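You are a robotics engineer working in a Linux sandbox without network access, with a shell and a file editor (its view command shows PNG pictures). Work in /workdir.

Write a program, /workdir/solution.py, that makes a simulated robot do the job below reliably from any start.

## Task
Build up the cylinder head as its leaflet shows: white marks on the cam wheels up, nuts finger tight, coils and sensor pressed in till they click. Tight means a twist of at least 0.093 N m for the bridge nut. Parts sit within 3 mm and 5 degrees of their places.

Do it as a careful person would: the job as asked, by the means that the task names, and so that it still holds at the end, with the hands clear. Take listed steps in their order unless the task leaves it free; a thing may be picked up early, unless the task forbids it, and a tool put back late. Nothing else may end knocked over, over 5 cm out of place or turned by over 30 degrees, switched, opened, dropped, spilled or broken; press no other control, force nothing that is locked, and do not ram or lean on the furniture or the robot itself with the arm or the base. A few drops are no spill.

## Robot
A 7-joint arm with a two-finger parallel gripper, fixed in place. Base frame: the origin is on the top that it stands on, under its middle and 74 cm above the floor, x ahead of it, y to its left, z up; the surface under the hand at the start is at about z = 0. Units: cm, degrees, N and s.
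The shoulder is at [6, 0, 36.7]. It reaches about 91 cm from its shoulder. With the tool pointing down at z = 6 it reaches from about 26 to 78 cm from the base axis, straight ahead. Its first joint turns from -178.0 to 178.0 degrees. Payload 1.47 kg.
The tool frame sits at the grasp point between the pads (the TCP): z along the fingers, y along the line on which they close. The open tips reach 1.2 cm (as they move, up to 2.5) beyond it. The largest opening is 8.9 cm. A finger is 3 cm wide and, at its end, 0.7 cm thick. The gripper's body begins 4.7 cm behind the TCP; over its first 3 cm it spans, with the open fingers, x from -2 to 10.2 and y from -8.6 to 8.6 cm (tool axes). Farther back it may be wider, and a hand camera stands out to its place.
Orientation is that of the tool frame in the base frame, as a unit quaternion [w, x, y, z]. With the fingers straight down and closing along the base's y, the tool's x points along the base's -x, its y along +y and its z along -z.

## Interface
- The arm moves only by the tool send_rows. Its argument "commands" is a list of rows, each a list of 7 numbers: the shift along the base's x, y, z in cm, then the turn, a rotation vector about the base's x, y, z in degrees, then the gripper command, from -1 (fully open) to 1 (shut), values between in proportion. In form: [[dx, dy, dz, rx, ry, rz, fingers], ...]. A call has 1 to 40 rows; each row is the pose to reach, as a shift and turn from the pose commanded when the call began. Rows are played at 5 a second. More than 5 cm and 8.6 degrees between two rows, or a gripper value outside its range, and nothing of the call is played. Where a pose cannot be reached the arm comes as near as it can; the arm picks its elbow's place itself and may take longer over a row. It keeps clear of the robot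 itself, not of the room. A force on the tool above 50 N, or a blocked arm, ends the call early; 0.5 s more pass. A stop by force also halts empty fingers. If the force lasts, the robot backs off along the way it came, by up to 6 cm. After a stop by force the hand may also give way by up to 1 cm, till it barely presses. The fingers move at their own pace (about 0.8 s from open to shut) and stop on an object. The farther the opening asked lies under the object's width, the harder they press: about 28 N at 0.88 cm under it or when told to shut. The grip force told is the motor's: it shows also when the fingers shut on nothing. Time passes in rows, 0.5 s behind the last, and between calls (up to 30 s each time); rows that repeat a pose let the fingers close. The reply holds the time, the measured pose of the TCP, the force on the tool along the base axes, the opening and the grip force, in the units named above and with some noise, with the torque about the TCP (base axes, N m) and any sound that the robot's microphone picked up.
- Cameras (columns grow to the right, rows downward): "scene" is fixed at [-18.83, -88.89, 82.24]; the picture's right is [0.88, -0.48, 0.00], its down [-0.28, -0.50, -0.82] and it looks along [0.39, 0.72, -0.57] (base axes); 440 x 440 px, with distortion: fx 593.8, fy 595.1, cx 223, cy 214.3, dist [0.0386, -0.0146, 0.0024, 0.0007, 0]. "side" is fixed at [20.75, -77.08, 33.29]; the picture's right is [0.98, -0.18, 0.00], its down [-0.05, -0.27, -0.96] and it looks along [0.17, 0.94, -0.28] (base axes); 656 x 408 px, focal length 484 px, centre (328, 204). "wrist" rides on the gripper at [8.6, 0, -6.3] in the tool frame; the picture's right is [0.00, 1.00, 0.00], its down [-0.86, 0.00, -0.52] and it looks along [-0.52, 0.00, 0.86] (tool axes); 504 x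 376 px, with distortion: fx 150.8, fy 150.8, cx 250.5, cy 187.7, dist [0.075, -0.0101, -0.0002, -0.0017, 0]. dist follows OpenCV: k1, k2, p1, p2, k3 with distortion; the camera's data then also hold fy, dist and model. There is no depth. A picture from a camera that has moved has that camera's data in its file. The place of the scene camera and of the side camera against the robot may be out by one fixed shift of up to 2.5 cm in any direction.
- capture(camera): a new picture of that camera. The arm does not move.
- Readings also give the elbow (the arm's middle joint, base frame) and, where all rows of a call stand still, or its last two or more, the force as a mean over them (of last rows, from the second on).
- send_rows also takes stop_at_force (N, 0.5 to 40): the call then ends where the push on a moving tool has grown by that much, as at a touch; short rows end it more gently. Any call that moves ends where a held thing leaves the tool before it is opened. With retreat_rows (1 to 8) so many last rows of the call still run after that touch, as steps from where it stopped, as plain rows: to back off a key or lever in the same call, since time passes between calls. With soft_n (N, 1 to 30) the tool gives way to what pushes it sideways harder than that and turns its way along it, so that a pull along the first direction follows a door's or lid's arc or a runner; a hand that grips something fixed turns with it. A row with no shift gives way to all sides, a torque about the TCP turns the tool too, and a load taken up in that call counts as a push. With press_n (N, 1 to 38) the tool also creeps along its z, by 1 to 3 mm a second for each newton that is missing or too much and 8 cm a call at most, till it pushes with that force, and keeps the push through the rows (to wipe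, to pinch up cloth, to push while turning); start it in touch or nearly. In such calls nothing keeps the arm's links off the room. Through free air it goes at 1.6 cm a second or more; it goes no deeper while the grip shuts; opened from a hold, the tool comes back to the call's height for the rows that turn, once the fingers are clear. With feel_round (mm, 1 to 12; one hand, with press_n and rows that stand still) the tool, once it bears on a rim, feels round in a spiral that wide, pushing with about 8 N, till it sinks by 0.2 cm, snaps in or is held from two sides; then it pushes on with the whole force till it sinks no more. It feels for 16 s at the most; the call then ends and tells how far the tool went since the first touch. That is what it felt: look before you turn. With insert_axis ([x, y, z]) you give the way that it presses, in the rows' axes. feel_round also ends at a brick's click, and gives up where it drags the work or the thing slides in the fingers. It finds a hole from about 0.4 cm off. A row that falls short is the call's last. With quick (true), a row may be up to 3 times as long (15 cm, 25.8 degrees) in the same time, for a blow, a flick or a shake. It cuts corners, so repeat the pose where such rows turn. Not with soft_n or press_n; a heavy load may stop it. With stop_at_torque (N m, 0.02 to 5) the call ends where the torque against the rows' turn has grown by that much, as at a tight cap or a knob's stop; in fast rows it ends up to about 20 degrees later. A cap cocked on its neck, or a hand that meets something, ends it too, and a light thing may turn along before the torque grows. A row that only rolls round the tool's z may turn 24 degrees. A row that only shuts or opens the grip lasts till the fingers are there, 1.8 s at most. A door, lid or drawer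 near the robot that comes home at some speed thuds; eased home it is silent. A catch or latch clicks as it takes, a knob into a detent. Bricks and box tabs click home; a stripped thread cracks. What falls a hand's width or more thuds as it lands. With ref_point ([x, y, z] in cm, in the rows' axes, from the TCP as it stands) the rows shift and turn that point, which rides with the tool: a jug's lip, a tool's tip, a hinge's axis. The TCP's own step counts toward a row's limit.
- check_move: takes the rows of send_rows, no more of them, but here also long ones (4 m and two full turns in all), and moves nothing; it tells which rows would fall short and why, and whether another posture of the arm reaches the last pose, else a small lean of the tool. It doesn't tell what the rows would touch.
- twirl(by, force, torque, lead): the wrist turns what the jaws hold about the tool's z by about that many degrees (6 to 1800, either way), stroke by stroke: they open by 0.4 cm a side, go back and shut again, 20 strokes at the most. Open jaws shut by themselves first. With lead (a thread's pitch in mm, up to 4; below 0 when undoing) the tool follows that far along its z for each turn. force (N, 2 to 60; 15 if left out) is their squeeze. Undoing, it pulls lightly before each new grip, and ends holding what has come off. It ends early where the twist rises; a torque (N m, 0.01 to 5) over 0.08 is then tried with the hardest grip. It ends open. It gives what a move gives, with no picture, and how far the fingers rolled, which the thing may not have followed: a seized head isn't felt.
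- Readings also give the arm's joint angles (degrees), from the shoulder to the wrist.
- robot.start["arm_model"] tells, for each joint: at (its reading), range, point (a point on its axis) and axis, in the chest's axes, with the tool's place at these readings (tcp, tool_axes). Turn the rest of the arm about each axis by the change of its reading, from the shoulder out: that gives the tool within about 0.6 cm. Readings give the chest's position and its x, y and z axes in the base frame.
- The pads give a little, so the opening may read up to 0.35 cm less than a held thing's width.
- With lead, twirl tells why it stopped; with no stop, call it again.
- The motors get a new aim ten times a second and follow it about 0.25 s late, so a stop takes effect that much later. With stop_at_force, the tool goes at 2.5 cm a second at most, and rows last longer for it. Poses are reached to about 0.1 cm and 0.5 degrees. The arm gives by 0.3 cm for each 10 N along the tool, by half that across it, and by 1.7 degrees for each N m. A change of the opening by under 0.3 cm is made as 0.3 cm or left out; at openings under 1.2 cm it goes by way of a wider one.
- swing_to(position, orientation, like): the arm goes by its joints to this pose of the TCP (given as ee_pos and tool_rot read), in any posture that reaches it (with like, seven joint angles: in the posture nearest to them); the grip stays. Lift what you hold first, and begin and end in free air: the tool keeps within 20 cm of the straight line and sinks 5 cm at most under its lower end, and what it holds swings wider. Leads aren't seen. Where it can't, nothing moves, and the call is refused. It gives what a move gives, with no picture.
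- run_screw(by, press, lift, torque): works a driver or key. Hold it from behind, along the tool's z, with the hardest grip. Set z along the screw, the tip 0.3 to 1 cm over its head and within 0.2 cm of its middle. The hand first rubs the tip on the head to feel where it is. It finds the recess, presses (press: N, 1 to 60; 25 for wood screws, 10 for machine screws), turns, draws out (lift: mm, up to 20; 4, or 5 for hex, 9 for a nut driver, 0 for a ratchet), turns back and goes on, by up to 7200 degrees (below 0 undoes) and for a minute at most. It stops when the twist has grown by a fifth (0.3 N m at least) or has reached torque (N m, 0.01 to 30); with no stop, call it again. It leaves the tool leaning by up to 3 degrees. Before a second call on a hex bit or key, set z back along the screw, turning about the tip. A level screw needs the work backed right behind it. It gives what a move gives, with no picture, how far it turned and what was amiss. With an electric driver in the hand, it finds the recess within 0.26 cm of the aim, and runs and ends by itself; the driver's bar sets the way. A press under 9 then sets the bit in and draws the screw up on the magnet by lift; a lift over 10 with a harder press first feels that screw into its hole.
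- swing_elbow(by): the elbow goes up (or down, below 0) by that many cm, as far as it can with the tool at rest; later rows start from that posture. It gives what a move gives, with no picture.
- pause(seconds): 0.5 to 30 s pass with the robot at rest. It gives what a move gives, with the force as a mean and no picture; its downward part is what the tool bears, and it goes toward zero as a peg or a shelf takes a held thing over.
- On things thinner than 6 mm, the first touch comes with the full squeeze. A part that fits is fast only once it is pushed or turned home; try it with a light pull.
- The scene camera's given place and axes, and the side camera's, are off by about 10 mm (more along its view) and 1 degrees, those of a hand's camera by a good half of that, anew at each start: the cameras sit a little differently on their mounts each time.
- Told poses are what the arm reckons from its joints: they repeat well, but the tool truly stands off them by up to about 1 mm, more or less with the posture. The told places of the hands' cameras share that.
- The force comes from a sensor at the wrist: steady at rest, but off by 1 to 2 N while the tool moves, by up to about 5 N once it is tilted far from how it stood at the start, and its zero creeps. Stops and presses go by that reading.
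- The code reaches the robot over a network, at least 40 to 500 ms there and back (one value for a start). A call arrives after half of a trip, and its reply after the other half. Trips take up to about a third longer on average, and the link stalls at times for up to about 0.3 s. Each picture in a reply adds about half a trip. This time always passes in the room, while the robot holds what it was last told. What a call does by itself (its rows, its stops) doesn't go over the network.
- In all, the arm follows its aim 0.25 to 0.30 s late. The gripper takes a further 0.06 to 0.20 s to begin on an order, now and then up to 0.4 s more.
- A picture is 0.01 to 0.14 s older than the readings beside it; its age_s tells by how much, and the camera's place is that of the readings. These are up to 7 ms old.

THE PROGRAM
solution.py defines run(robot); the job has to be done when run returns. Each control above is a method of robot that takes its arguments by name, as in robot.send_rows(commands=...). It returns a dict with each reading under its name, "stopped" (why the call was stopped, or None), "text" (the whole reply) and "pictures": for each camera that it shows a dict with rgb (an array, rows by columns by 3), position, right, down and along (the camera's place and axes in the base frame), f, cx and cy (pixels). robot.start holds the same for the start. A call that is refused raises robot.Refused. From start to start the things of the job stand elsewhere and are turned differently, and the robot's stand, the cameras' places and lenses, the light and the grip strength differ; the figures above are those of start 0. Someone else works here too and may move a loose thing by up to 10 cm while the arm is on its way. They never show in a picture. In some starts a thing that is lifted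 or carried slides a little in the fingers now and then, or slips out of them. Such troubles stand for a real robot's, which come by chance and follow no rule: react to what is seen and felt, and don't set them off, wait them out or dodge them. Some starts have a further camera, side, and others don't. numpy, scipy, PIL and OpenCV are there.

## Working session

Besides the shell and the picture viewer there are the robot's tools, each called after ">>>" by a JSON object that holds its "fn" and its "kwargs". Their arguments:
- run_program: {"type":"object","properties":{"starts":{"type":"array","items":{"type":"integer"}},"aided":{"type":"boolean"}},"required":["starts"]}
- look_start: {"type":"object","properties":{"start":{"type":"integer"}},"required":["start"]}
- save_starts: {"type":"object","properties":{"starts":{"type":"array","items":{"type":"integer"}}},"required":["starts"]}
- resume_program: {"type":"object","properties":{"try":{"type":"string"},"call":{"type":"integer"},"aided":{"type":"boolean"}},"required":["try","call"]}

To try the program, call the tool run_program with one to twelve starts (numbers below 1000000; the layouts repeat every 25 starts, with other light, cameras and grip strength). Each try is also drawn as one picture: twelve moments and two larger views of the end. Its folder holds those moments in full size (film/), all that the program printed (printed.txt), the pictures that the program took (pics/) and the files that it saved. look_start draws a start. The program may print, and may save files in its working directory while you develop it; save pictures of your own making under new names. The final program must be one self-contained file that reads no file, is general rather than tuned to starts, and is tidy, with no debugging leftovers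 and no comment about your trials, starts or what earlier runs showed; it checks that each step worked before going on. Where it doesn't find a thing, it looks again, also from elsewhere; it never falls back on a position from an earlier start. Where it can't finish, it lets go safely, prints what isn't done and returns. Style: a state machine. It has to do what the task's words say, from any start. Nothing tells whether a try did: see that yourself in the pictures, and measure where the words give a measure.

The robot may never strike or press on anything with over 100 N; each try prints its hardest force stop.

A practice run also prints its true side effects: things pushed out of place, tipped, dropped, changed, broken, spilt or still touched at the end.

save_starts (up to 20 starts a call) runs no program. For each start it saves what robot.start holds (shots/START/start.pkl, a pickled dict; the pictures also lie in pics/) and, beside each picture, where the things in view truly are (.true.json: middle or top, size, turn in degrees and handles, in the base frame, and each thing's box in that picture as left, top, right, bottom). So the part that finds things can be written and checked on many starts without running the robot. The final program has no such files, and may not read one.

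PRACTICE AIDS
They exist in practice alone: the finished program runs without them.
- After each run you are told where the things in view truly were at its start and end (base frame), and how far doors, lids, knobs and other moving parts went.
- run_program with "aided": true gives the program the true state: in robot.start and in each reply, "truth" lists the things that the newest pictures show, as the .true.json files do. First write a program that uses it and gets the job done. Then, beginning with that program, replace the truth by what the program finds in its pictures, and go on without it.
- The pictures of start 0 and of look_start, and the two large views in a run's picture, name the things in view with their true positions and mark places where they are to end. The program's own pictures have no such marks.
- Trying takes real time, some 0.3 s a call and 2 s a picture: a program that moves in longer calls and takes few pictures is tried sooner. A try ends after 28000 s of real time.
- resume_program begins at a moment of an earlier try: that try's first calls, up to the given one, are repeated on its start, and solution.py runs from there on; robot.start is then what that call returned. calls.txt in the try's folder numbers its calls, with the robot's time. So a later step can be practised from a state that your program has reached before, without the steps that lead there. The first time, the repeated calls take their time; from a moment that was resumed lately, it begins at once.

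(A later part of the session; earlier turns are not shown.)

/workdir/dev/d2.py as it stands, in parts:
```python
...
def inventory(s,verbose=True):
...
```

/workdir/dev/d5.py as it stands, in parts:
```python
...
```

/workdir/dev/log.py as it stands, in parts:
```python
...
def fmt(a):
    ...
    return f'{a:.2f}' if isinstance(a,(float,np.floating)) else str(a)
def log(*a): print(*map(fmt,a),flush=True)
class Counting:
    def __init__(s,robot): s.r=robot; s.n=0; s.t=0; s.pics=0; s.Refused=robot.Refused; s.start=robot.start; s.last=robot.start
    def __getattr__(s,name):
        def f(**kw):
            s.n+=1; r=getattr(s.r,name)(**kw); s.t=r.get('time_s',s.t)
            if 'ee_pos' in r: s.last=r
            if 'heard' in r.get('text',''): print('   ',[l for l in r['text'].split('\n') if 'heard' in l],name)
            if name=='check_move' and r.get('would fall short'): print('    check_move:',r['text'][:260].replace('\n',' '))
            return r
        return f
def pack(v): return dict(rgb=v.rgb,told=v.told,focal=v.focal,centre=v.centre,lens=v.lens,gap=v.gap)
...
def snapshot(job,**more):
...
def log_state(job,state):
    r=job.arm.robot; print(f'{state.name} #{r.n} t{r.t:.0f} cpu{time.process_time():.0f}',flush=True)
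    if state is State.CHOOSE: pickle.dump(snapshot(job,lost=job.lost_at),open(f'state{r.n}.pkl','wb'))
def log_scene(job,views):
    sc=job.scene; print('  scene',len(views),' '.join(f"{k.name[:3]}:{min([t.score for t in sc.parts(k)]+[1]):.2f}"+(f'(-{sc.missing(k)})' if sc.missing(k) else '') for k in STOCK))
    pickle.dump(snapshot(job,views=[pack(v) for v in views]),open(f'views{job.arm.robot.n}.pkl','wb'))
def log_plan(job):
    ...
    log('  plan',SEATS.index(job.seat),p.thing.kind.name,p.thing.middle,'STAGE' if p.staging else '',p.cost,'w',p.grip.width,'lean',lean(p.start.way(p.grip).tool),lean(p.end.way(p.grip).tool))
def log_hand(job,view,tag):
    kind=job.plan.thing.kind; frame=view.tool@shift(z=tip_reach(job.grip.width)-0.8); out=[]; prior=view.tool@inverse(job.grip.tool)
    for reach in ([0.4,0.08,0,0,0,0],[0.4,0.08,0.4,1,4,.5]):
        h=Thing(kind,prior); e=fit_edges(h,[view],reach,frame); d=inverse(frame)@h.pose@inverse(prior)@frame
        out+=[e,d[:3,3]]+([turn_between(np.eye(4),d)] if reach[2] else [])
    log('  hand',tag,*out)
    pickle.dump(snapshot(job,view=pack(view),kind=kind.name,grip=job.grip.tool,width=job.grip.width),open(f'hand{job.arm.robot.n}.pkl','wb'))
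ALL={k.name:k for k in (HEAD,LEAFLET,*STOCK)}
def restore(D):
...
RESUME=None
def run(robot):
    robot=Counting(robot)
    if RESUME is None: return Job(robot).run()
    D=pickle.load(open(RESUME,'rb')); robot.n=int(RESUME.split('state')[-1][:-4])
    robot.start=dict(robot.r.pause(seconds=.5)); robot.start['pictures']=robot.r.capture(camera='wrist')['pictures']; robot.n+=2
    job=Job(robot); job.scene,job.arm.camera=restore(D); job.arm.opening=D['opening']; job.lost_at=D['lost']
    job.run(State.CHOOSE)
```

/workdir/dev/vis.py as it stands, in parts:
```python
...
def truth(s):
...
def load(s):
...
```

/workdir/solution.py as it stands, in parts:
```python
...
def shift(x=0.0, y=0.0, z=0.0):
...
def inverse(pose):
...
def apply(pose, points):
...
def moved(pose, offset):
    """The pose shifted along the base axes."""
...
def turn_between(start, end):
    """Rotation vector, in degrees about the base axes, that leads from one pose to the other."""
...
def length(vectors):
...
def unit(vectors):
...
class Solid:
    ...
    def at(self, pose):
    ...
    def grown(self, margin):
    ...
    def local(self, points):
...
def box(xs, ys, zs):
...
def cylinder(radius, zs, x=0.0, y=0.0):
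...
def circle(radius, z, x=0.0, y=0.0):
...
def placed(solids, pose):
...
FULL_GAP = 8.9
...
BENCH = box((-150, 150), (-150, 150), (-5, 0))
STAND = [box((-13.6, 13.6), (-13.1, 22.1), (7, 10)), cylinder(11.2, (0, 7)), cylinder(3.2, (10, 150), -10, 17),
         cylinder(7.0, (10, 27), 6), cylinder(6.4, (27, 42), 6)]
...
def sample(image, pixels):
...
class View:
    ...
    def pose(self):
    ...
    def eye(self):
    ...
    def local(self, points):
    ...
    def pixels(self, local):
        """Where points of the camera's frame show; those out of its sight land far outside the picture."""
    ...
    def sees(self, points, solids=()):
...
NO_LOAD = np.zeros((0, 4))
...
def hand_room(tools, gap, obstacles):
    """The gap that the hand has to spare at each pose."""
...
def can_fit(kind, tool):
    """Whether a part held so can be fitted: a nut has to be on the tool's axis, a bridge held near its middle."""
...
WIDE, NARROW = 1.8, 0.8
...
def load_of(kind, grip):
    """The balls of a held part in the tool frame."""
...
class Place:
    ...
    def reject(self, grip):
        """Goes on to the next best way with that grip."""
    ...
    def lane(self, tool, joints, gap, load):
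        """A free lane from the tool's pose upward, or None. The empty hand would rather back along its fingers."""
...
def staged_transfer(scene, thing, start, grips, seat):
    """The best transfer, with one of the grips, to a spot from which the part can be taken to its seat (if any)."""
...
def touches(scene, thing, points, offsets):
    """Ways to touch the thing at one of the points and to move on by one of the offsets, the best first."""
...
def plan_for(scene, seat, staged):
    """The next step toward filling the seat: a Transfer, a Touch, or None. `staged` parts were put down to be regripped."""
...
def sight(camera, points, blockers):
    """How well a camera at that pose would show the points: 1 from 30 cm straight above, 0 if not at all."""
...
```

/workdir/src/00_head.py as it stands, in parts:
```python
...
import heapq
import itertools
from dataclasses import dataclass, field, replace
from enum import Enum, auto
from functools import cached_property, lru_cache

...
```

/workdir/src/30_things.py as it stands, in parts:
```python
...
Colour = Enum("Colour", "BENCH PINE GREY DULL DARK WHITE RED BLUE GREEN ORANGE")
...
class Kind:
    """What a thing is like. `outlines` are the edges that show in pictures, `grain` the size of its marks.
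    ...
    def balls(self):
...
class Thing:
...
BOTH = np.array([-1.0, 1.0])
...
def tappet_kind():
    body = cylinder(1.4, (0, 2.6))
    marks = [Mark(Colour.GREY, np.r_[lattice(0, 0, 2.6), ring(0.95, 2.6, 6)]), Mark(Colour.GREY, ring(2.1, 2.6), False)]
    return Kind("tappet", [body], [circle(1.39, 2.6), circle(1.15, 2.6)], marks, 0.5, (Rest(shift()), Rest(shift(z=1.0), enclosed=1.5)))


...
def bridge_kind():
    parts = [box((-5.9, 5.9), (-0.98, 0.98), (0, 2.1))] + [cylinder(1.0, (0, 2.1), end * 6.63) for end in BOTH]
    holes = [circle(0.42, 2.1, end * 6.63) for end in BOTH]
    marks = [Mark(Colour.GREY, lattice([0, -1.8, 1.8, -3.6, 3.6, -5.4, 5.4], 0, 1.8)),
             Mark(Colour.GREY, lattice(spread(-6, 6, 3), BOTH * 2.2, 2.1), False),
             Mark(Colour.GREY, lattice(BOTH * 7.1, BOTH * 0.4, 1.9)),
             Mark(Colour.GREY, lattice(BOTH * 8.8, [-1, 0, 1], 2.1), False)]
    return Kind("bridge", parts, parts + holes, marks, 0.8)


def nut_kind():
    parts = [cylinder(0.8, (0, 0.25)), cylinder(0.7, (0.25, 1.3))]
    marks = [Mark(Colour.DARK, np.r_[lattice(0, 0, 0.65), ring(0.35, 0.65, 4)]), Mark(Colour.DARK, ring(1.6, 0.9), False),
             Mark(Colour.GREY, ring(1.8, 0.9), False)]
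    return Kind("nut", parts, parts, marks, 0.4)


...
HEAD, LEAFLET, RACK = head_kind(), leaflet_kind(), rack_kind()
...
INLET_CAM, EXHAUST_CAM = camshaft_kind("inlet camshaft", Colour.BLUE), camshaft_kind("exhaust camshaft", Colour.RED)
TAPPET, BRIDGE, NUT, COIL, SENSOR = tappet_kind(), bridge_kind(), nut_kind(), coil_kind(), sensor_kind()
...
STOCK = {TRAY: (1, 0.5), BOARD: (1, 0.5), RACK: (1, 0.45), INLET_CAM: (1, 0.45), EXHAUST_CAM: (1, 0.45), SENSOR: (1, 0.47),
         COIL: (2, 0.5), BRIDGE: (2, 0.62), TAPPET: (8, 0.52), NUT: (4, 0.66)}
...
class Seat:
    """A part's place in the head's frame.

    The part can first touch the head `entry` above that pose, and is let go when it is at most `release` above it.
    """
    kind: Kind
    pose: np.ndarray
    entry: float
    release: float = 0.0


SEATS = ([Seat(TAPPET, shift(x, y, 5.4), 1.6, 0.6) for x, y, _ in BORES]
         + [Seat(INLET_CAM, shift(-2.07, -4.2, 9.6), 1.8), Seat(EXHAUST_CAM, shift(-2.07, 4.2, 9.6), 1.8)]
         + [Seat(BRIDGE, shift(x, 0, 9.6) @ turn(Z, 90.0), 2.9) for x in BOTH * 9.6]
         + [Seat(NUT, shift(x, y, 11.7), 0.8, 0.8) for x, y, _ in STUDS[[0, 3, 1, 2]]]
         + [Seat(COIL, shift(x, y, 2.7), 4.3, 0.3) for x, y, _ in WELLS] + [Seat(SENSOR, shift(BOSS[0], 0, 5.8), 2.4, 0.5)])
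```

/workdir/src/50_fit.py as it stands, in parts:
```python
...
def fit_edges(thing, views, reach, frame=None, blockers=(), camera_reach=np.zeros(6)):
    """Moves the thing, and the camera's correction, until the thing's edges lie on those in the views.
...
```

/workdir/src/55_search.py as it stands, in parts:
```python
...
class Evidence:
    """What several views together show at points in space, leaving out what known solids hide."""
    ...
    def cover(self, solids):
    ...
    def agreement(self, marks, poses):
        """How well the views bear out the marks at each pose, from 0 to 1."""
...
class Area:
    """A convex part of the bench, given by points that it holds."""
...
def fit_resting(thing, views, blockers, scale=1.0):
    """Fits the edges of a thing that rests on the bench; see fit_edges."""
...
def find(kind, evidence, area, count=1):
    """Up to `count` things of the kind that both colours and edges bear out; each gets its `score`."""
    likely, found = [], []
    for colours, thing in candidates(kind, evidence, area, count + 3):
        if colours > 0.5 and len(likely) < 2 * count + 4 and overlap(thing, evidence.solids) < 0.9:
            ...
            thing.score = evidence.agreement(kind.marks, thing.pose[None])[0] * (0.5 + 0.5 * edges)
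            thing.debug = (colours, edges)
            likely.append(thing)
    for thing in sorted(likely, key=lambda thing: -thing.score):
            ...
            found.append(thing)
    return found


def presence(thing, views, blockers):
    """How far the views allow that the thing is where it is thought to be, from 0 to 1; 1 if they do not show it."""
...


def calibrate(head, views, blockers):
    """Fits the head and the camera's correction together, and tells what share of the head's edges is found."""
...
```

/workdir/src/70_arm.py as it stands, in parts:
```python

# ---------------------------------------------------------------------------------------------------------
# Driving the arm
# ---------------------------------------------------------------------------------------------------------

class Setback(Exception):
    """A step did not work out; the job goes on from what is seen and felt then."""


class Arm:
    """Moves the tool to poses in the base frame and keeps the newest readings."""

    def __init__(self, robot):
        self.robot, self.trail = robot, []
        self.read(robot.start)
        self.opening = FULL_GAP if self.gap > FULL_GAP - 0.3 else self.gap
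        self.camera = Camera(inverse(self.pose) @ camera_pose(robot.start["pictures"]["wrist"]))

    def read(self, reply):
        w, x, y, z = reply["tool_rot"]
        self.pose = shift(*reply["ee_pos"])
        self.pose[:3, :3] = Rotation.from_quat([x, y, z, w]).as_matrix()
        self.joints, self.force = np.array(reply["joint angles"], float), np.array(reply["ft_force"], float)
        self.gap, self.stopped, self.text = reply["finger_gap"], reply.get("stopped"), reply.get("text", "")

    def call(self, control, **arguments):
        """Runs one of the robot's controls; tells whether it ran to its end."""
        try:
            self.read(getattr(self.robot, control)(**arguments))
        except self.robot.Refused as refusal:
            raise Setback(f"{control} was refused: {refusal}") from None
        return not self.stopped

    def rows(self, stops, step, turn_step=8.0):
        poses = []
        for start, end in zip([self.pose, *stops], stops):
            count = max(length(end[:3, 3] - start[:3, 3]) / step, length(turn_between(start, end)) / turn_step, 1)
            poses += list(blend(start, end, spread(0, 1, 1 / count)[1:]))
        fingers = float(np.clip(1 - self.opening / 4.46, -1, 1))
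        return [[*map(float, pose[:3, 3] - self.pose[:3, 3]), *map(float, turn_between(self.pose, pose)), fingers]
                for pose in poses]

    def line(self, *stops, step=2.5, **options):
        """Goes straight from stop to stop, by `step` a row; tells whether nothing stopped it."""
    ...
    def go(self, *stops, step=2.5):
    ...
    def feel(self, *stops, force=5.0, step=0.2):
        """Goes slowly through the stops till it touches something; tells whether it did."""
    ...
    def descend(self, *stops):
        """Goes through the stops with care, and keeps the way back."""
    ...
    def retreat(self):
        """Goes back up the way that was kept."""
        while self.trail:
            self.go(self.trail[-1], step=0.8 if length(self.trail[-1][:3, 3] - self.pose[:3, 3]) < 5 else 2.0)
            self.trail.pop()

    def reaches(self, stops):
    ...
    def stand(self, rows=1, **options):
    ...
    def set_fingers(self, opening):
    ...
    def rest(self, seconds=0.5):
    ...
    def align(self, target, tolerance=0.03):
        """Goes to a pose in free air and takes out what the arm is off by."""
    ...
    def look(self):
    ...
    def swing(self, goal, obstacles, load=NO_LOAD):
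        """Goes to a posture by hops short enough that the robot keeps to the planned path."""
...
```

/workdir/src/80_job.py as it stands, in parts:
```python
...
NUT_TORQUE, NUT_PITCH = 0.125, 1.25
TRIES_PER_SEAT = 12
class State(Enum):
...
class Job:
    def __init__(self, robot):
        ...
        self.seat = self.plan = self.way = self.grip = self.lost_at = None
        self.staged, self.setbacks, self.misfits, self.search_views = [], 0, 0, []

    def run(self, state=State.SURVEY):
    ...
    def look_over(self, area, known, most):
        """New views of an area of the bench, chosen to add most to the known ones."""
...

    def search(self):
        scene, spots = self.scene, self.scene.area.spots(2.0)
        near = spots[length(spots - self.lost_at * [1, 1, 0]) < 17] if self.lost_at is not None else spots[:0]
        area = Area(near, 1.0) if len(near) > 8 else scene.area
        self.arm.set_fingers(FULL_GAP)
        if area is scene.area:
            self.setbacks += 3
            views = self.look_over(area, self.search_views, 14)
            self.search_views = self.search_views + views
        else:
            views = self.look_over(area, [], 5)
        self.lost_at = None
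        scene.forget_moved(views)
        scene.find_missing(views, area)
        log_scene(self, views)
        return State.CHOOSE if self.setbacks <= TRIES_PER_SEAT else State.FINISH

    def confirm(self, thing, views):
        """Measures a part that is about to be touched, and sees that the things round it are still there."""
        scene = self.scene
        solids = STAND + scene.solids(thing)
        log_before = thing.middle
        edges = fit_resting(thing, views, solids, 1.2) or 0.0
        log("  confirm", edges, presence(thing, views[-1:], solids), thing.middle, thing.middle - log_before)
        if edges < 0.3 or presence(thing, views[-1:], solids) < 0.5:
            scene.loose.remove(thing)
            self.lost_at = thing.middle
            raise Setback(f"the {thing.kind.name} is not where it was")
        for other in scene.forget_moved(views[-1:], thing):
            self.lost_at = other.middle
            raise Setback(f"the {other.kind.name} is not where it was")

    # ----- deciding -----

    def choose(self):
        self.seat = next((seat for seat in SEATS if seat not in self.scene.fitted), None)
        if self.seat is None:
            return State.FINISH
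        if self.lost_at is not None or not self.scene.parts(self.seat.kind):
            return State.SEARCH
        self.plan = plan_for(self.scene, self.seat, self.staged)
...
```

View /workdir/v/h1.png

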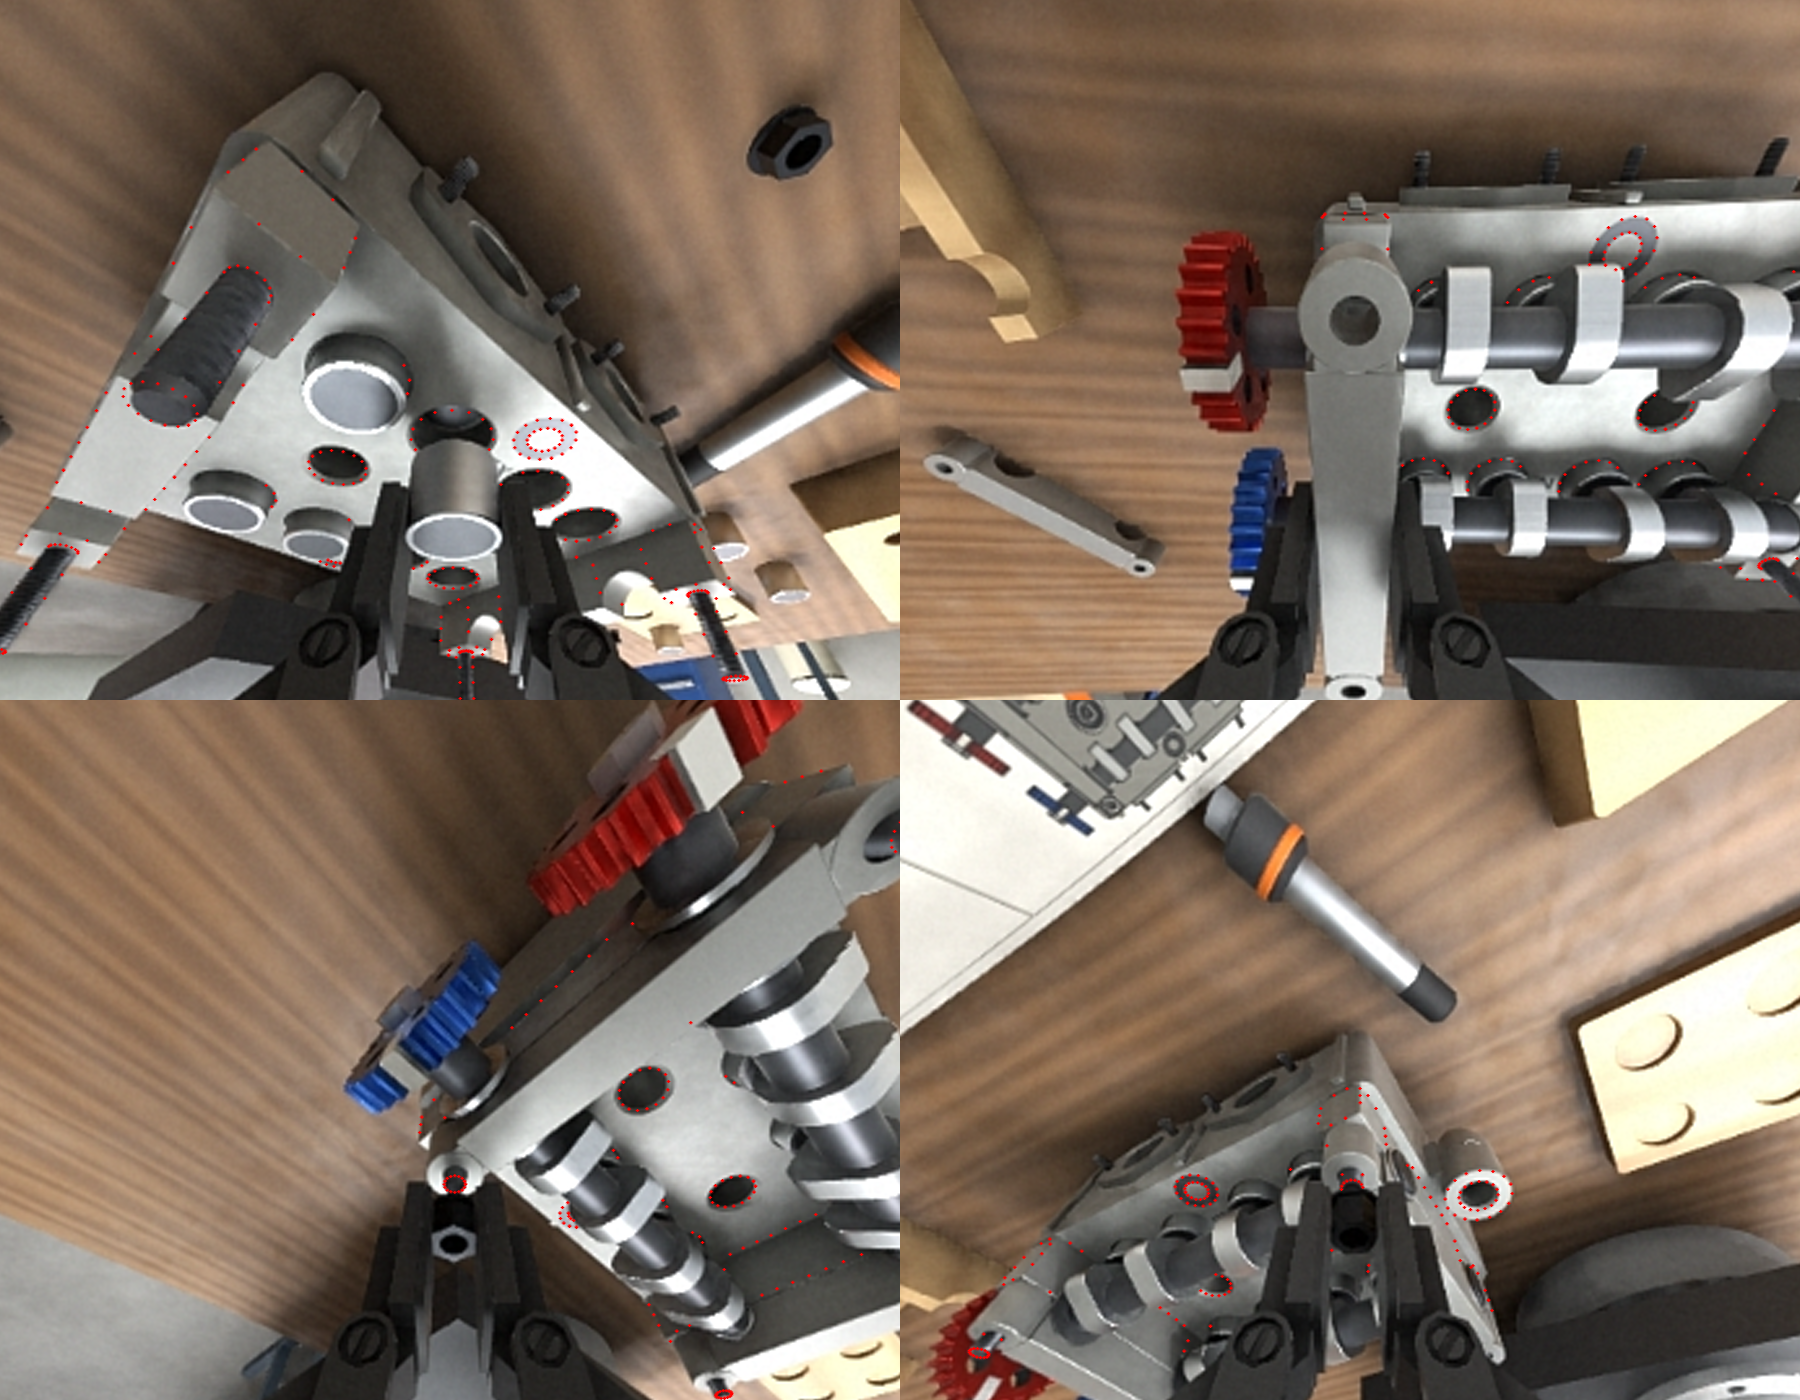

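```bash
cd /workdir && python3 - <<'EOF'
import re
def sub(f,a,b):
    s=open(f).read(); assert s.count(a)==1,(f,a,s.count(a)); open(f,'w').write(s.replace(a,b))
f='src/30_things.py'
sub(f,'[circle(1.39, 2.6), circle(1.15, 2.6)]','[circle(1.4, 2.5), circle(1.15, 2.6)]')
sub(f,'''    parts = [box((-5.9, 5.9), (-0.98, 0.98), (0, 2.1))] + [cylinder(1.0, (0, 2.1), end * 6.63) for end in BOTH]
    holes = [circle(0.42, 2.1, end * 6.63) for end in BOTH]''','''    parts = [box((-5.55, 5.55), (-0.98, 0.98), (0, 2.15))] + [cylinder(1.03, (0, 2.05), end * 6.63) for end in BOTH]
    holes = [circle(0.43, 2.05, end * 6.63) for end in BOTH]''')
sub(f,'cylinder(0.7, (0.25, 1.3))]','cylinder(0.68, (0.25, 1.35))]')
sub(f,'Kind("nut", parts, parts, marks, 0.4)','Kind("nut", parts, [*parts, circle(0.4, 1.35)], marks, 0.4)')
sub(f,'''    release: float = 0.0
''','''    release: float = 0.0

    @property
    def clicks(self):
        return self.kind in (COIL, SENSOR)
''')
f='src/55_search.py'
s=open(f).read(); i=s.index('def presence'); j=s.index('def calibrate')
s=s[:i]+'''def share_showing(colour, points, views, blockers, farthest):
    """The share of the points in sight that show the colour, or None if too few of them are in sight."""
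    total, count = 0.0, 0
    for view in views:
        near = points[length(points - view.eye) < farthest]
        seen = near[view.sees(near, [solid.grown(0.4) for solid in blockers])]
        total += np.sum(sample(view.colours[colour], view.pixels(view.local(seen)))) / 255 if len(seen) else 0
        count += len(seen)
    return total / count if count >= len(points) else None


def is_gone(thing, views, blockers):
    """Whether the views show the bare bench, or another colour than the thing's own, where it is thought to be."""
    for mark in thing.kind.marks:
        own, bench = (share_showing(colour, apply(thing.pose, mark.points), views, blockers, 60 * thing.kind.grain)
                      for colour in (mark.colour, Colour.BENCH))
        if mark.present and own is not None and own < 0.25 * mark.share and bench > 0.6:
            return True
    return False


'''+s[j:]
s=s.replace("Whether the views show the bare bench, or another colour than the thing's own, where","Whether the views show the bare bench where").replace("            thing.debug = (colours, edges)\n","")
open(f,'w').write(s)

open('src/63_scene.py','w').write('''

# ---------------------------------------------------------------------------------------------------------
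# What is known of the bench
# ---------------------------------------------------------------------------------------------------------

class Scene:
    """The head, the leaflet, the loose things and the parts that are fitted.

    Things that are `lost` are kept clear of till they turn up again. `mistaken` are finds that a close look has
    not borne out.
    """

    def __init__(self, head, leaflet, area):
        self.head, self.leaflet, self.area = head, leaflet, area
        self.loose, self.fitted, self.lost, self.mistaken = [], {}, [], []

    def solids(self, *without):
        things = [self.head, self.leaflet, *self.loose, *self.fitted.values()]
        return [solid for thing in things if thing not in without for solid in thing.solids]

    def obstacles(self, *without):
        """The things' solids, those of lost things, and the wall behind the leaflet."""
        wall = box((-40, -18.5), (-150, 150), (0, 150)).at(self.leaflet.pose)
        return self.solids(*without) + [solid for thing in self.lost for solid in thing.solids] + [wall]

    def swing_obstacles(self):
        """For swings, the space just over the bench counts as taken too."""
        return self.obstacles() + [box((-150, 150), (-150, 150), (-5, 11))]

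    def assembly(self):
        """The head and its fitted parts as one thing. The bridges sit exactly enough to aim by."""
        solids = [solid for seat in self.fitted for solid in placed(seat.kind.solids, seat.pose)]
        outlines = [solid for seat in self.fitted if seat.kind is BRIDGE for solid in placed(BRIDGE.outlines, seat.pose)]
        return Thing(replace(HEAD, solids=HEAD.solids + solids, outlines=HEAD.outlines + outlines), self.head.pose, self.head.rest)

    def parts(self, kind):
        return [thing for thing in self.loose if thing.kind is kind]

    def missing(self, kind):
        return STOCK[kind][0] - len(self.parts(kind)) - sum(seat.kind is kind for seat in self.fitted)

    def gone(self, views):
        """The loose things that the views show to be no longer there."""
        return [thing for thing in self.loose if is_gone(thing, views, STAND + self.solids(thing))]

    def lose(self, thing):
        self.loose.remove(thing)
        self.lost.append(thing)

    def find_missing(self, views, area):
        evidence = Evidence(views, STAND + self.solids())
        for kind, (_, least) in STOCK.items():
            if self.missing(kind):
                wrong = [thing.middle for thing in self.mistaken if thing.kind is kind]
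                found = [thing for thing in find(kind, evidence, area, self.missing(kind) + len(wrong))
                         if thing.score > least and sum(length(thing.middle - spot) < 1.5 for spot in wrong) < 2]
                for thing in found[:self.missing(kind)]:
                    self.loose.append(thing)
                    evidence.cover(thing.solids)
                    alike = sorted((lost for lost in self.lost if lost.kind is kind), key=lambda lost: length(lost.middle - thing.middle))
                    self.lost = [lost for lost in self.lost if lost not in alike[:1]]
''')

f='src/70_arm.py'
sub(f,'''        self.robot, self.trail = robot, []''','''        self.robot, self.trail, self.clicked = robot, [], False''')
sub(f,'''        self.gap, self.stopped, self.text = reply["finger_gap"], reply.get("stopped"), reply.get("text", "")''',
'''        self.gap, self.stopped = reply["finger_gap"], reply.get("stopped")
        self.clicked |= bool(re.search(r"heard.*(snap|click)", reply.get("text", "")))''')
sub(f,'''            self.go(self.trail[-1], step=0.8 if length(self.trail[-1][:3, 3] - self.pose[:3, 3]) < 5 else 2.0)
            self.trail.pop()''','''            stop = self.trail.pop()
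            self.go(stop, step=0.8 if length(stop[:3, 3] - self.pose[:3, 3]) < 5 else 2.0)''')
sub('src/00_head.py','import itertools\n','import itertools\nimport re\nfrom contextlib import suppress\n')

f='src/80_job.py'
s=open(f).read(); i=s.index('    def search(self):')
s=s[:i]+'''    def search(self):
        """Looks round the spot where something went missing or, failing that, over the whole bench."""
        scene, spots = self.scene, self.scene.area.spots(2.0)
        near = spots[length(spots - self.lost_at * [1, 1, 0]) < 17] if self.lost_at is not None else spots[:0]
        area = Area(near, 1.0) if len(near) > 8 else scene.area
        self.arm.set_fingers(FULL_GAP)
        if area is scene.area:
            self.setbacks += 3
            views = self.look_over(area, self.search_views, 14)
            self.search_views = self.search_views + views
        else:
            views = self.look_over(area, [], 5)
        self.lost_at = None
        for thing in scene.gone(views):
            log("  gone", thing.kind.name, thing.middle)
            scene.lose(thing)
        scene.find_missing(views, area)
        log_scene(self, views)
        if area is scene.area:
            scene.mistaken = []
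        return State.CHOOSE if self.setbacks <= TRIES_PER_SEAT else State.FINISH

    def give_up_on(self, thing, reason):
        """Has a loose thing looked for anew."""
        self.scene.lose(thing)
        self.lost_at = thing.middle
        raise Setback(f"the {thing.kind.name} {reason}")

    def confirm(self, thing, views):
        """Measures a part that is about to be touched."""
        solids = STAND + self.scene.solids(thing)
        log_before = thing.middle
        edges = fit_resting(thing, views, solids, 1.2) or 0.0
        colours = Evidence(views, solids).agreement(thing.kind.marks, thing.pose[None])[0]
        log("  confirm", edges, colours, thing.middle, thing.middle - log_before, log_truth(self, thing))
        if edges < 0.3 or colours < 0.4:
            self.scene.mistaken.append(thing)
            self.give_up_on(thing, "is not where it was")

    def locate_seat(self, views):
        """The head's pose as the views show it round the seat, or None if they do not bear it out."""
        scene, head = self.scene, self.scene.assembly()
        held = placed(self.seat.kind.solids, views[-1].tool @ inverse(self.grip.tool)) if self.grip else []
        blockers = STAND + scene.solids(scene.head, *scene.fitted.values()) + held
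        edges = fit_edges(head, views, [0.25, 0.25, 0.2, 0, 0, 0.3], shift(*(head.pose @ self.seat.pose)[:3, 3]), blockers)
        log("  head", edges, (head.pose @ self.seat.pose - scene.head.pose @ self.seat.pose)[:3, 3], log_truth(self, scene.head))
        return head.pose if (edges or 0.0) > 0.3 else None

    # ----- deciding -----

    def choose(self):
        self.seat = next((seat for seat in SEATS if seat not in self.scene.fitted), None)
        if self.seat is None:
            return State.FINISH
        if self.lost_at is not None or not self.scene.parts(self.seat.kind):
            return State.SEARCH
        self.plan = plan_for(self.scene, self.seat, self.staged)
        if self.plan is None:
            self.setbacks += 2
            self.give_up_on(self.scene.parts(self.seat.kind)[0], "cannot be taken to its seat")
        log_plan(self)
        return State.PICK if isinstance(self.plan, Transfer) else State.DRAG

    # ----- taking parts -----

    def arrive(self, lane, tool, load=NO_LOAD):
        """Swings to the top of a lane; tells whether the arm can go down it to the tool pose."""
        self.arm.swing(lane.joints, self.scene.swing_obstacles(), load)
        return self.arm.reaches([*lane.stops[::-1], tool])

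    def approach(self, thing, lane, tool):
        """Goes down the lane to just short of a part. Returns the tool pose that suits where the part is seen
        to be, and the views of it."""
        held_as, views = inverse(thing.pose) @ tool, [self.arm.look()]
        self.confirm(thing, views)
        for other in self.scene.gone(views) if not self.setbacks else ():
            if length(other.middle - thing.middle) < 16 + other.kind.size:
                self.lost_at = other.middle
                raise Setback(f"the {other.kind.name} seems to have been moved")
        tool, planned = thing.pose @ held_as, tool
        if length(tool[:3, 3] - planned[:3, 3]) > 1.0 or length(turn_between(tool, planned)) > 10:
            raise Setback(f"the {thing.kind.name} lies differently")
        self.arm.descend(*lane.stops[-2::-1], moved(tool, 3.0 * unit(lane.stops[0][:3, 3] - planned[:3, 3])))
        views.append(self.arm.look())
        self.confirm(thing, views)
        return thing.pose @ held_as, views

    def drag(self):
        arm, touch = self.arm, self.plan
        arm.set_fingers(0.0)
        if not self.arrive(touch.lane, touch.tool):
            raise Setback(f"the {touch.thing.kind.name} is out of reach")
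        tool, _ = self.approach(touch.thing, touch.lane, touch.tool)
        arm.descend(tool)
        if not arm.feel(moved(tool, -1.0 * Z), force=3, step=0.1):
            self.give_up_on(touch.thing, "was not felt")
        log("  touch", arm.pose[:3, 3] - tool[:3, 3], arm.force)
        arm.line(moved(arm.pose, touch.offset), step=0.3, press_n=6, insert_axis=[0, 0, -1])
        log("  dragged", arm.pose[:3, 3] - tool[:3, 3], arm.force, arm.stopped)
        arm.trail = touch.way_out.stops[::-1]
        self.give_up_on(touch.thing, "was drawn out, to be gripped")

    def pick(self):
        arm, plan, thing = self.arm, self.plan, self.plan.thing
        while True:
            way = plan.start.way(plan.grip)
            if way is None:
                plan.grip.cost += 1.0
                raise Setback(f"the {thing.kind.name} is out of reach")
            arm.set_fingers(way.opening)
            if self.arrive(way.empty, way.tool):
                break
            plan.start.reject(plan.grip)
        tool, views = self.approach(thing, way.empty, way.tool)
        tool = moved(tool, max(0.1 - hand_room(tool, way.opening, [BENCH]), 0) * Z)
        arm.align(moved(tool, 2.0 * unit(way.empty.stops[0][:3, 3] - way.tool[:3, 3])))
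        if arm.feel(tool, force=4, step=0.25):
            if length(arm.pose[:3, 3] - tool[:3, 3]) > 0.35:
                plan.grip.cost += 0.5
                self.give_up_on(thing, "has something in the fingers' way")
            arm.go(moved(arm.pose, 0.12 * Z))
        arm.set_fingers(0.0)
        log("  shut", arm.gap, plan.grip.width, arm.pose[:3, 3] - tool[:3, 3], arm.force)
        if abs(arm.gap + 0.05 - plan.grip.width) > 0.4:
            arm.set_fingers(way.opening)
            plan.grip.cost += 0.5
            self.give_up_on(thing, "was not gripped as planned")
        views.append(arm.look())
        self.scene.loose.remove(thing)
        held = Thing(thing.kind, thing.pose @ inverse(plan.start.pose) @ way.part)
        self.grip = replace(plan.grip, tool=inverse(pose_as_gripped(held, views, STAND + self.scene.solids())) @ views[-1].tool)
        log_hand(self, views[-1], "ref")
        self.misfits, arm.clicked, carried_by = 0, False, arm.pose[:3, 3] - way.tool[:3, 3]
        arm.trail = [moved(stop, carried_by * [1, 1, 0]) for stop in way.loaded.stops[::-1]]
        arm.retreat()
        return State.CARRY

    def look_at_grip(self):
        """Brings the held part's pose in the fingers up to date, and returns the view that shows it."""
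        view, kind = self.arm.look(), self.plan.thing.kind
        if self.arm.gap < self.grip.width - 0.8:
            raise Setback(f"the {kind.name} slipped out")
        log_hand(self, view, "now")
        self.grip = replace(self.grip, tool=inverse(pose_in_fingers(Thing(kind, view.tool @ inverse(self.grip.tool)), view)) @ view.tool)
        return view

    def carry(self):
        arm, plan, thing = self.arm, self.plan, self.plan.thing
        self.look_at_grip()
        error = inverse(plan.grip.tool) @ self.grip.tool
        if length(error[:3, 3]) > 0.45 or length(turn_between(np.eye(4), error)) > 5:
            plan.grip = replace(self.grip, fits=can_fit(thing.kind, self.grip.tool))
        for _ in range(6):
            if not plan.end.way(plan.grip) or not plan.staging and (not plan.grip.fits or self.misfits > 2):
                thing.pose = arm.pose @ inverse(self.grip.tool)
                detour = staged_transfer(self.scene, thing, None, [plan.grip], None)
                if detour is None:
                    break
                plan.end, plan.staging = detour.end, True
            self.way = plan.end.way(plan.grip)
            if self.arrive(self.way.loaded, self.way.tool, load_of(thing.kind, self.grip)):
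                return State.SET_DOWN if plan.staging else State.INSERT
            plan.end.reject(plan.grip)
        raise Setback(f"no place was found for the {thing.kind.name}")

    # ----- putting parts down and in -----

    def let_go(self):
        """Opens the fingers and leaves by the empty hand's lane."""
        arm, self.grip = self.arm, None
        off = (arm.pose[:3, 3] - self.way.tool[:3, 3]) * [1, 1, 0]
        arm.trail = [moved(stop, off) for stop in self.way.empty.stops[::-1]]
        arm.set_fingers(self.way.opening)

    def leave_in_seat(self):
        self.let_go()
        self.plan.thing.pose = self.scene.head.pose @ self.seat.pose
        self.scene.fitted[self.seat], self.unchecked, self.presses = self.plan.thing, True, 0
        self.arm.retreat()

    def set_down(self):
        arm, way, thing = self.arm, self.way, self.plan.thing
        arm.descend(*[moved(stop, 1.0 * Z) for stop in way.loaded.stops[-2::-1]])
        self.look_at_grip()
        goal = way.part @ self.grip.tool
        goal = moved(goal, max(-0.3 - hand_room(goal, way.opening, [BENCH]), 0) * Z)
        arm.align(moved(goal, 1.0 * Z))
        if arm.feel(moved(goal, -0.6 * Z), force=3, step=0.12) and arm.pose[2, 3] > goal[2, 3] + 0.7:
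            self.plan.end.ways[self.plan.grip], self.lost_at = None, way.part[:3, 3]
            raise Setback("the spot for setting the part down is taken")
        log("  down", arm.pose[:3, 3] - goal[:3, 3], arm.stopped)
        self.let_go()
        thing.pose, thing.rest = way.part, thing.kind.rests[0]
        self.scene.loose.append(thing)
        self.staged.append(thing)
        self.setbacks += 1
        arm.retreat()
        return State.CHOOSE

    def insert(self):
        arm, way, seat, scene = self.arm, self.way, self.seat, self.scene
        self.misfits += 1
        views = [self.look_at_grip()]
        self.locate_seat(views)
        arm.descend(*way.loaded.stops[-2::-1])
        views.append(self.look_at_grip())
        head = self.locate_seat(views)
        goal = (scene.head.pose if head is None else head) @ inverse(scene.head.pose) @ way.part @ self.grip.tool
        arm.align(moved(goal, (seat.entry - seat.release + 0.5) * Z))

        def height():
            return arm.pose[2, 3] - goal[2, 3]

        touched = arm.feel(moved(goal, (0.0 if seat.kind is TAPPET else -0.6) * Z), force=4, step=0.15)
        log("  lowered", touched, height(), arm.force, arm.gap)
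        for options in ({}, {"feel_round": 5}):
            if height() > 0.4 and arm.gap > self.grip.width - 0.8 and seat.kind is not NUT:
                arm.stand(6, press_n=8, insert_axis=[0, 0, -1], **options)
                log("  pressed", options, height(), arm.pose[:2, 3] - goal[:2, 3], arm.force, arm.stopped)
        if height() > 0.45 or arm.gap < self.grip.width - 0.8 or not touched and seat.kind is not TAPPET:
            arm.trail.append(moved(arm.pose, 2.0 * Z))
            raise Setback(f"the {seat.kind.name} did not go in")
        if seat.kind is NUT:
            return State.TIGHTEN
        self.leave_in_seat()
        return State.PRESS if seat.clicks and not arm.clicked else State.CHECK

    def tighten(self):
        arm, start = self.arm, self.arm.pose
        self.tight = False
        try:
            for _ in range(7):
                arm.call("twirl", by=720, lead=NUT_PITCH, torque=NUT_TORQUE)
                log("  twirl", arm.pose[:3, 3] - start[:3, 3], arm.joints[6], arm.gap, arm.stopped, log_tail(self))
                if arm.stopped:
                    self.tight = "twist" in arm.stopped
                    break
        finally:
            self.leave_in_seat()
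        return State.CHECK

    def press(self):
        arm, seat, thing = self.arm, self.seat, self.scene.fitted[self.seat]
        self.presses += 1
        top = apply(thing.pose, (np.max(thing.kind.balls[:, 2] + thing.kind.balls[:, 3]) + seat.release) * Z)
        arm.set_fingers(0.0)
        for touch in itertools.islice(touches(self.scene, thing, top[None], [0 * X]), 5):
            if self.arrive(touch.lane, touch.tool):
                break
        else:
            raise Setback(f"the {thing.kind.name} is out of reach")
        arm.descend(*touch.lane.stops[-2::-1], moved(touch.tool, 1.5 * Z))
        if arm.feel(moved(touch.tool, -1.5 * Z), force=3, step=0.1):
            log("  top", arm.pose[2, 3] - touch.tool[2, 3], arm.force)
            for force in (18, 32, None) if seat.clicks else (10,):
                if not arm.clicked:
                    arm.line(moved(arm.pose, -2.2 * Z), step=0.1, **({"stop_at_force": force} if force else {}))
                    log("  push", force, arm.pose[:3, 3] - touch.tool[:3, 3], arm.force, arm.clicked)
        arm.retreat()
        return State.CHECK

    def check(self):
        scene, seat, thing = self.scene, self.seat, self.scene.fitted[self.seat]
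        views = [self.arm.look()]
        head = self.locate_seat(views)
        seen = Thing(thing.kind, (scene.head.pose if head is None else head) @ seat.pose)
        frame, roll = seen.pose, 10 * (thing.kind in (INLET_CAM, EXHAUST_CAM))
        edges = fit_edges(seen, views, [0.05 + roll / 50, 0.05, 0.7, roll, 0, 0], frame, STAND + scene.solids(thing))
        log("  check", edges, (inverse(frame) @ seen.pose)[:3, 3], turn_between(np.eye(4), inverse(frame) @ seen.pose), log_truth(self, thing))
        self.setbacks, self.staged, self.unchecked = 0, [], False
        return State.CHOOSE

    def recover(self):
        arm = self.arm
        if self.grip:
            arm.rest(1.0)
            if arm.gap < self.grip.width - 0.8:
                self.grip, self.lost_at = None, arm.pose[:3, 3]
        arm.retreat()
        if self.scene is None:
            return State.SURVEY
        return State.CARRY if self.grip else State.CHECK if self.unchecked else State.CHOOSE

    def finish(self):
        arm = self.arm
        with suppress(Setback):
            arm.retreat()
            if self.grip:
                self.misfits = np.inf
                self.carry()
                self.set_down()
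        with suppress(Setback):
            if self.grip:
                arm.trail.append(arm.pose)
                arm.feel(moved(arm.pose, -arm.pose[2, 3] * Z), step=0.3)
                arm.set_fingers(self.grip.width + WIDE)
            arm.retreat()
            arm.go(moved(arm.pose, max(30 - arm.pose[2, 3], 0) * Z))
        left = [seat.kind.name for seat in SEATS if not self.scene or seat not in self.scene.fitted]
        print("Not fitted: " + ", ".join(left) if left else "The cylinder head is built up.")
        return State.DONE


def run(robot):
    Job(robot).run()
'''
s=s.replace("        self.staged, self.setbacks, self.misfits, self.search_views = [], 0, 0, []\n","        self.staged, self.search_views = [], []\n        self.setbacks = self.misfits = self.presses = 0\n        self.unchecked = self.tight = False\n")
open(f,'w').write(s)

open('src/50_fit.py','a').write('''

def pose_as_gripped(thing, views, blockers):
    """A part's pose from the views of the hand's way down to it, the last one with the fingers shut on it."""
    frame = views[-1].tool @ shift(z=1.5)
    fit_edges(thing, views, [0.2, 0.2, 0.25, 0, 0, 0], None, blockers)
    sway = 0.0 if thing.kind.size < 2.5 else 1.5
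    fit_edges(thing, views[-1:], [0.1, 0.25, 0, sway, 0, sway], frame, blockers)
    return thing.pose


def pose_in_fingers(thing, view):
    """A held part's pose. It counts as having slid only where that explains the view clearly better."""
    frame, slid = view.tool @ shift(z=1.5), Thing(thing.kind, thing.pose)
    steady = fit_edges(Thing(thing.kind, thing.pose), [view], [0.05, 0.05, 0, 0, 0, 0], frame) or 0.0
    edges = fit_edges(slid, [view], [0.7, 0.08, 0.7, 1.0, 10.0, 0.5], frame) or 0.0
    return slid.pose if edges > max(steady + 0.25, 0.35) else thing.pose
''')

f='dev/log.py'
s=open(f).read()
s=s.replace("def log(*a): print(*map(fmt,a),flush=True)","""import builtins, resource
def log(*a):
    with open('log.txt','a') as f: builtins.print(*map(fmt,a),file=f)
def print(*a): log('!',*a); builtins.print(*a,flush=True)
def log_tail(job): return ' '.join(l for l in job.arm.robot.last['text'].split('\\n') if 'rolled' in l)[:150]
def log_truth(job,thing):
    T=[t for t in job.arm.robot.truth if thing.kind.name.split()[-1] in t['name'] and 'board' not in t['name'] and 'rack' not in t['name'] and 'tray' not in t['name'] and not (thing.kind is BRIDGE and 'nut' in t['name']) and not('camshaft' in t['name'] and thing.kind.name!=t['name'])]
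    if not T: return ''
    mid=thing.middle if thing.kind is not HEAD else apply(thing.pose,[1.7,0,6.25])
    t=min(T,key=lambda t:length(t['centre']-mid)); return 'T'+fmt(t['centre']-mid)""")
s=s.replace("s.last=robot.start\n","s.last=robot.start; s.truth=[]; s.truths={}\n")
s=s.replace("""            if 'heard' in r.get('text',''): print('   ',[l for l in r['text'].split('\\n') if 'heard' in l],name)
            if name=='check_move' and r.get('would fall short'): print('    check_move:',r['text'][:260].replace('\\n',' '))""","""            if name=='capture' and r.get('truth'):
                s.truth=r['truth']; s.truth=s.truth['things'] if isinstance(s.truth,dict) and 'things' in s.truth else s.truth
                with open('truth.pkl','ab') as g: pickle.dump((s.n,s.truth),g)
            if 'heard' in r.get('text',''): log('   ',[l for l in r['text'].split('\\n') if 'heard' in l],name,s.n)
            if r.get('stopped') and not kw.get('stop_at_force') and name!='twirl' or 'left' in (r.get('stopped') or ''): log('    stopped',name,s.n,r['stopped'][:150],np.array(r.get('ee_pos')),r.get('finger_gap'))
            if name=='check_move' and r.get('would fall short'): log('    check_move:',r['text'][:260].replace('\\n',' '))""")
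s=s.replace("print(f'{state.name} #{r.n} t{r.t:.0f} cpu{time.process_time():.0f}',flush=True)","log(f'{state.name} #{r.n} t{r.t:.0f} cpu{time.process_time():.0f} m{resource.getrusage(0).ru_maxrss//1024}')")
s=s.replace("sc=job.scene; print('  scene'","sc=job.scene; log('  scene'")
i=s.index("def log_hand"); j=s.index("ALL={")
s=s[:i]+'''def log_hand(job,view,tag):
    kind=job.plan.thing.kind; frame=view.tool@shift(z=1.5); out=[]; prior=view.tool@inverse(job.grip.tool)
    for reach in ([0.05,0.05,0,0,0,0],[0.7,0.08,0.7,1,10,.5]):
        h=Thing(kind,prior); e=fit_edges(h,[view],reach,frame); d=inverse(frame)@h.pose@inverse(prior)@frame
        out+=[e]+([d[:3,3],turn_between(np.eye(4),d)[1]] if reach[2] else [])
    log('  hand',tag,job.arm.robot.n,*out,job.arm.gap,log_truth(job,Thing(kind,prior)))
    pickle.dump(snapshot(job,kind=kind.name,grip=job.grip.tool,width=job.grip.width,gap=job.arm.gap),open(f'hand{job.arm.robot.n}.pkl','wb'))
'''+s[j:]
s=s.replace("if RESUME is None: return Job(robot).run()","if RESUME is None: return guarded(Job(robot),State.SURVEY)").replace("    job.run(State.CHOOSE)","    guarded(job,State.CHOOSE)\ndef guarded(job,state):\n    try: job.run(state)\n    except Exception:\n        import traceback; log(traceback.format_exc()); raise")
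open(f,'w').write(s)
EOF
grep -n "presence\|forget_moved\|\.debug\|arm.text\|measure_grip" src/*.py dev/*.py | cut -c1-140; ./build.sh dev/log.py; python3 -m pyflakes solution.py 2>&1 | head; cat dev/d2.py; python3 -c "
import json;print(json.load(open('/workdir/shots/0/pics/000_scene.true.json'))['things'][:2])"
```

```text
dev/d5.py:12:        print(s,round(t.score,2),t.middle.round(1),kind.rests.index(t.rest),[round(float(E.agreement([m],t.pose[None])[0]),2) f
2241 solution.py
python3.13: No module named pyflakes
from vis import *
NAMES={'tappet':'bucket tappet','bridge':'bearing bridge','nut':'bridge nut'}
STOCK={TRAY:1,BOARD:1,RACK:1,INLET_CAM:1,EXHAUST_CAM:1,SENSOR:1,COIL:2,BRIDGE:2,TAPPET:8,NUT:4}
def inventory(s,verbose=True):
    t0=time.time(); two=bool(glob.glob(f'/workdir/runs/0*_start{s}/survey2.pkl')); V=survey2(s) if two else survey(s); E=Evidence(V[:8],list(STAND)); area=bench_area(E); T=truth(s)
    L=find(LEAFLET,E,area)[0]; E.cover(L.solids); H=find(HEAD,E,area)[0]
    h=[t for t in T if t['name']=='cylinder head'][0]; hp=shift(*h['centre'][:2],0)@turn(Z,h['yaw'])@shift(-1.7)
    line=f"{s} head {H.score:.2f} {length(H.pose[:3,3]-hp[:3,3]):.1f}"
    q=calibrate(H,V[:16],STAND+L.solids); line+=f" {q:.2f} {length(H.pose[:3,3]-hp[:3,3]):.2f} {wrap(heading(H.pose[:3,0])-h['yaw']):.1f}"
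    fit_resting(L,V,STAND+H.solids)
    E=Evidence(V,STAND+L.solids+H.solids); things=[L,H]; area=bench_area(E)
    for kind,n in STOCK.items():
        F=find(kind,E,area,n+1); extra=F[n:]; F=F[:n]
        E.cover([x for f in F for x in f.solids])
        things+=F
        tr=[t for t in T if t['name']==NAMES.get(kind.name,kind.name)]
        err=[min([length(f.middle-t['centre']) for f in F]+[99]) for t in tr]
        line+=f" |{kind.name[:3]} {min([f.score for f in F]+[1]):.2f}/{max([f.score for f in extra]+[0]):.2f}".replace('0.','.')+(f" n{len(F)}" if len(F)<n else '')+(f" e{max(err):.1f}" if err else '')
    if verbose: print(line,f'{time.time()-t0:.0f}s',flush=True)
    return V,things,area
if __name__=='__main__':
    for s in map(int,sys.argv[1:]):
        V,things,area=inventory(s)
        pickle.dump(([(t.kind.name,t.pose,t.score,t.kind.rests.index(t.rest)) for t in things],V[0].camera.correction,area.hull.points[area.hull.vertices]),open(f'/workdir/dev/inv{s}.pkl','wb'))
[{'name': 'cylinder head', 'centre': [28.0, 18.3, 6.3], 'size': [25.4, 19.2, 12.5], 'yaw': -90.0, 'tilt': 0, 'foot_top_z': [0.0, 12.5], 'box': [146, 142, 239, 245]}, {'name': 'bucket tappet', 'centre': [42.9, 1.4, 1.3], 'size': [2.8, 2.8, 2.6], 'yaw': 63.0, 'tilt': 0, 'foot_top_z': [0.0, 2.6], 'box': [277, 222, 290, 236]}]
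```

```bash
cd /workdir/dev && export OMP_NUM_THREADS=1 && sed -i 's/,[^,]*t\.debug[^,]*//' d5.py; (python3 - <<'EOF'
import d2,resource
for s in (10,26,27): d2.inventory(s); print(resource.getrusage(0).ru_maxrss//1024)
EOF
) & (python3 d2.py 32 37 14); wait; free -m | head -2
```

```text
32 head 0.53 1.1 0.62 0.18 0.2 |tap .74/.00 |coi .73/.39 |cam .61/.00 |inl .59/.00 e0.3 |exh .63/.00 e0.2 |sen .57/.00 |coi .69/.31 |bri .73/.00 e0.2 |tap .64/.45 e0.3 |nut .73/.58 e0.3 31s
10 head 0.56 0.7 0.59 0.12 0.1 |tap .80/.00 |coi .76/.42 |cam .65/.00 |inl .65/.00 e0.1 |exh .62/.00 e0.2 |sen .67/.00 |coi .66/.25 |bri .73/.41 e0.2 |tap .68/.45 e0.3 |nut .75/.54 e0.3 31s
37 head 0.58 0.7 0.74 0.05 0.0 |tap .80/.46 |coi .84/.00 |cam .65/.00 |inl .72/.00 e0.1 |exh .72/.00 e0.1 |sen .70/.06 |coi .80/.34 |bri .80/.42 e0.1 |tap .84/.46 e0.1 |nut .85/.52 e0.2 28s
229
26 head 0.53 1.1 0.76 0.02 -0.4 |tap .88/.00 |coi .82/.00 |cam .57/.00 |inl .75/.00 e0.1 |exh .75/.00 e0.2 |sen .64/.00 |coi .68/.00 |bri .82/.38 e0.1 |tap .89/.44 e0.2 |nut .85/.58 e0.3 28s
14 head 0.50 0.5 0.72 0.06 -0.1 |tap .86/.44 |coi .78/.49 |cam .65/.00 |inl .71/.40 e0.2 |exh .67/.00 e0.2 |sen .66/.30 |coi .62/.00 |bri .80/.00 e0.2 |tap .86/.44 e0.3 |nut .83/.55 e0.3 29s
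229
27 head 0.56 0.3 0.63 0.06 -0.0 |tap .79/.45 |coi .74/.00 |cam .58/.00 |inl .65/.00 e0.2 |exh .67/.00 e0.2 |sen .67/.22 |coi .62/.31 |bri .72/.00 e0.1 |tap .61/.48 e0.3 |nut .77/.52 e0.2 29s
245
               total        used        free      shared  buff/cache   available
Mem:            3984         352        3463          13         391        3631
```

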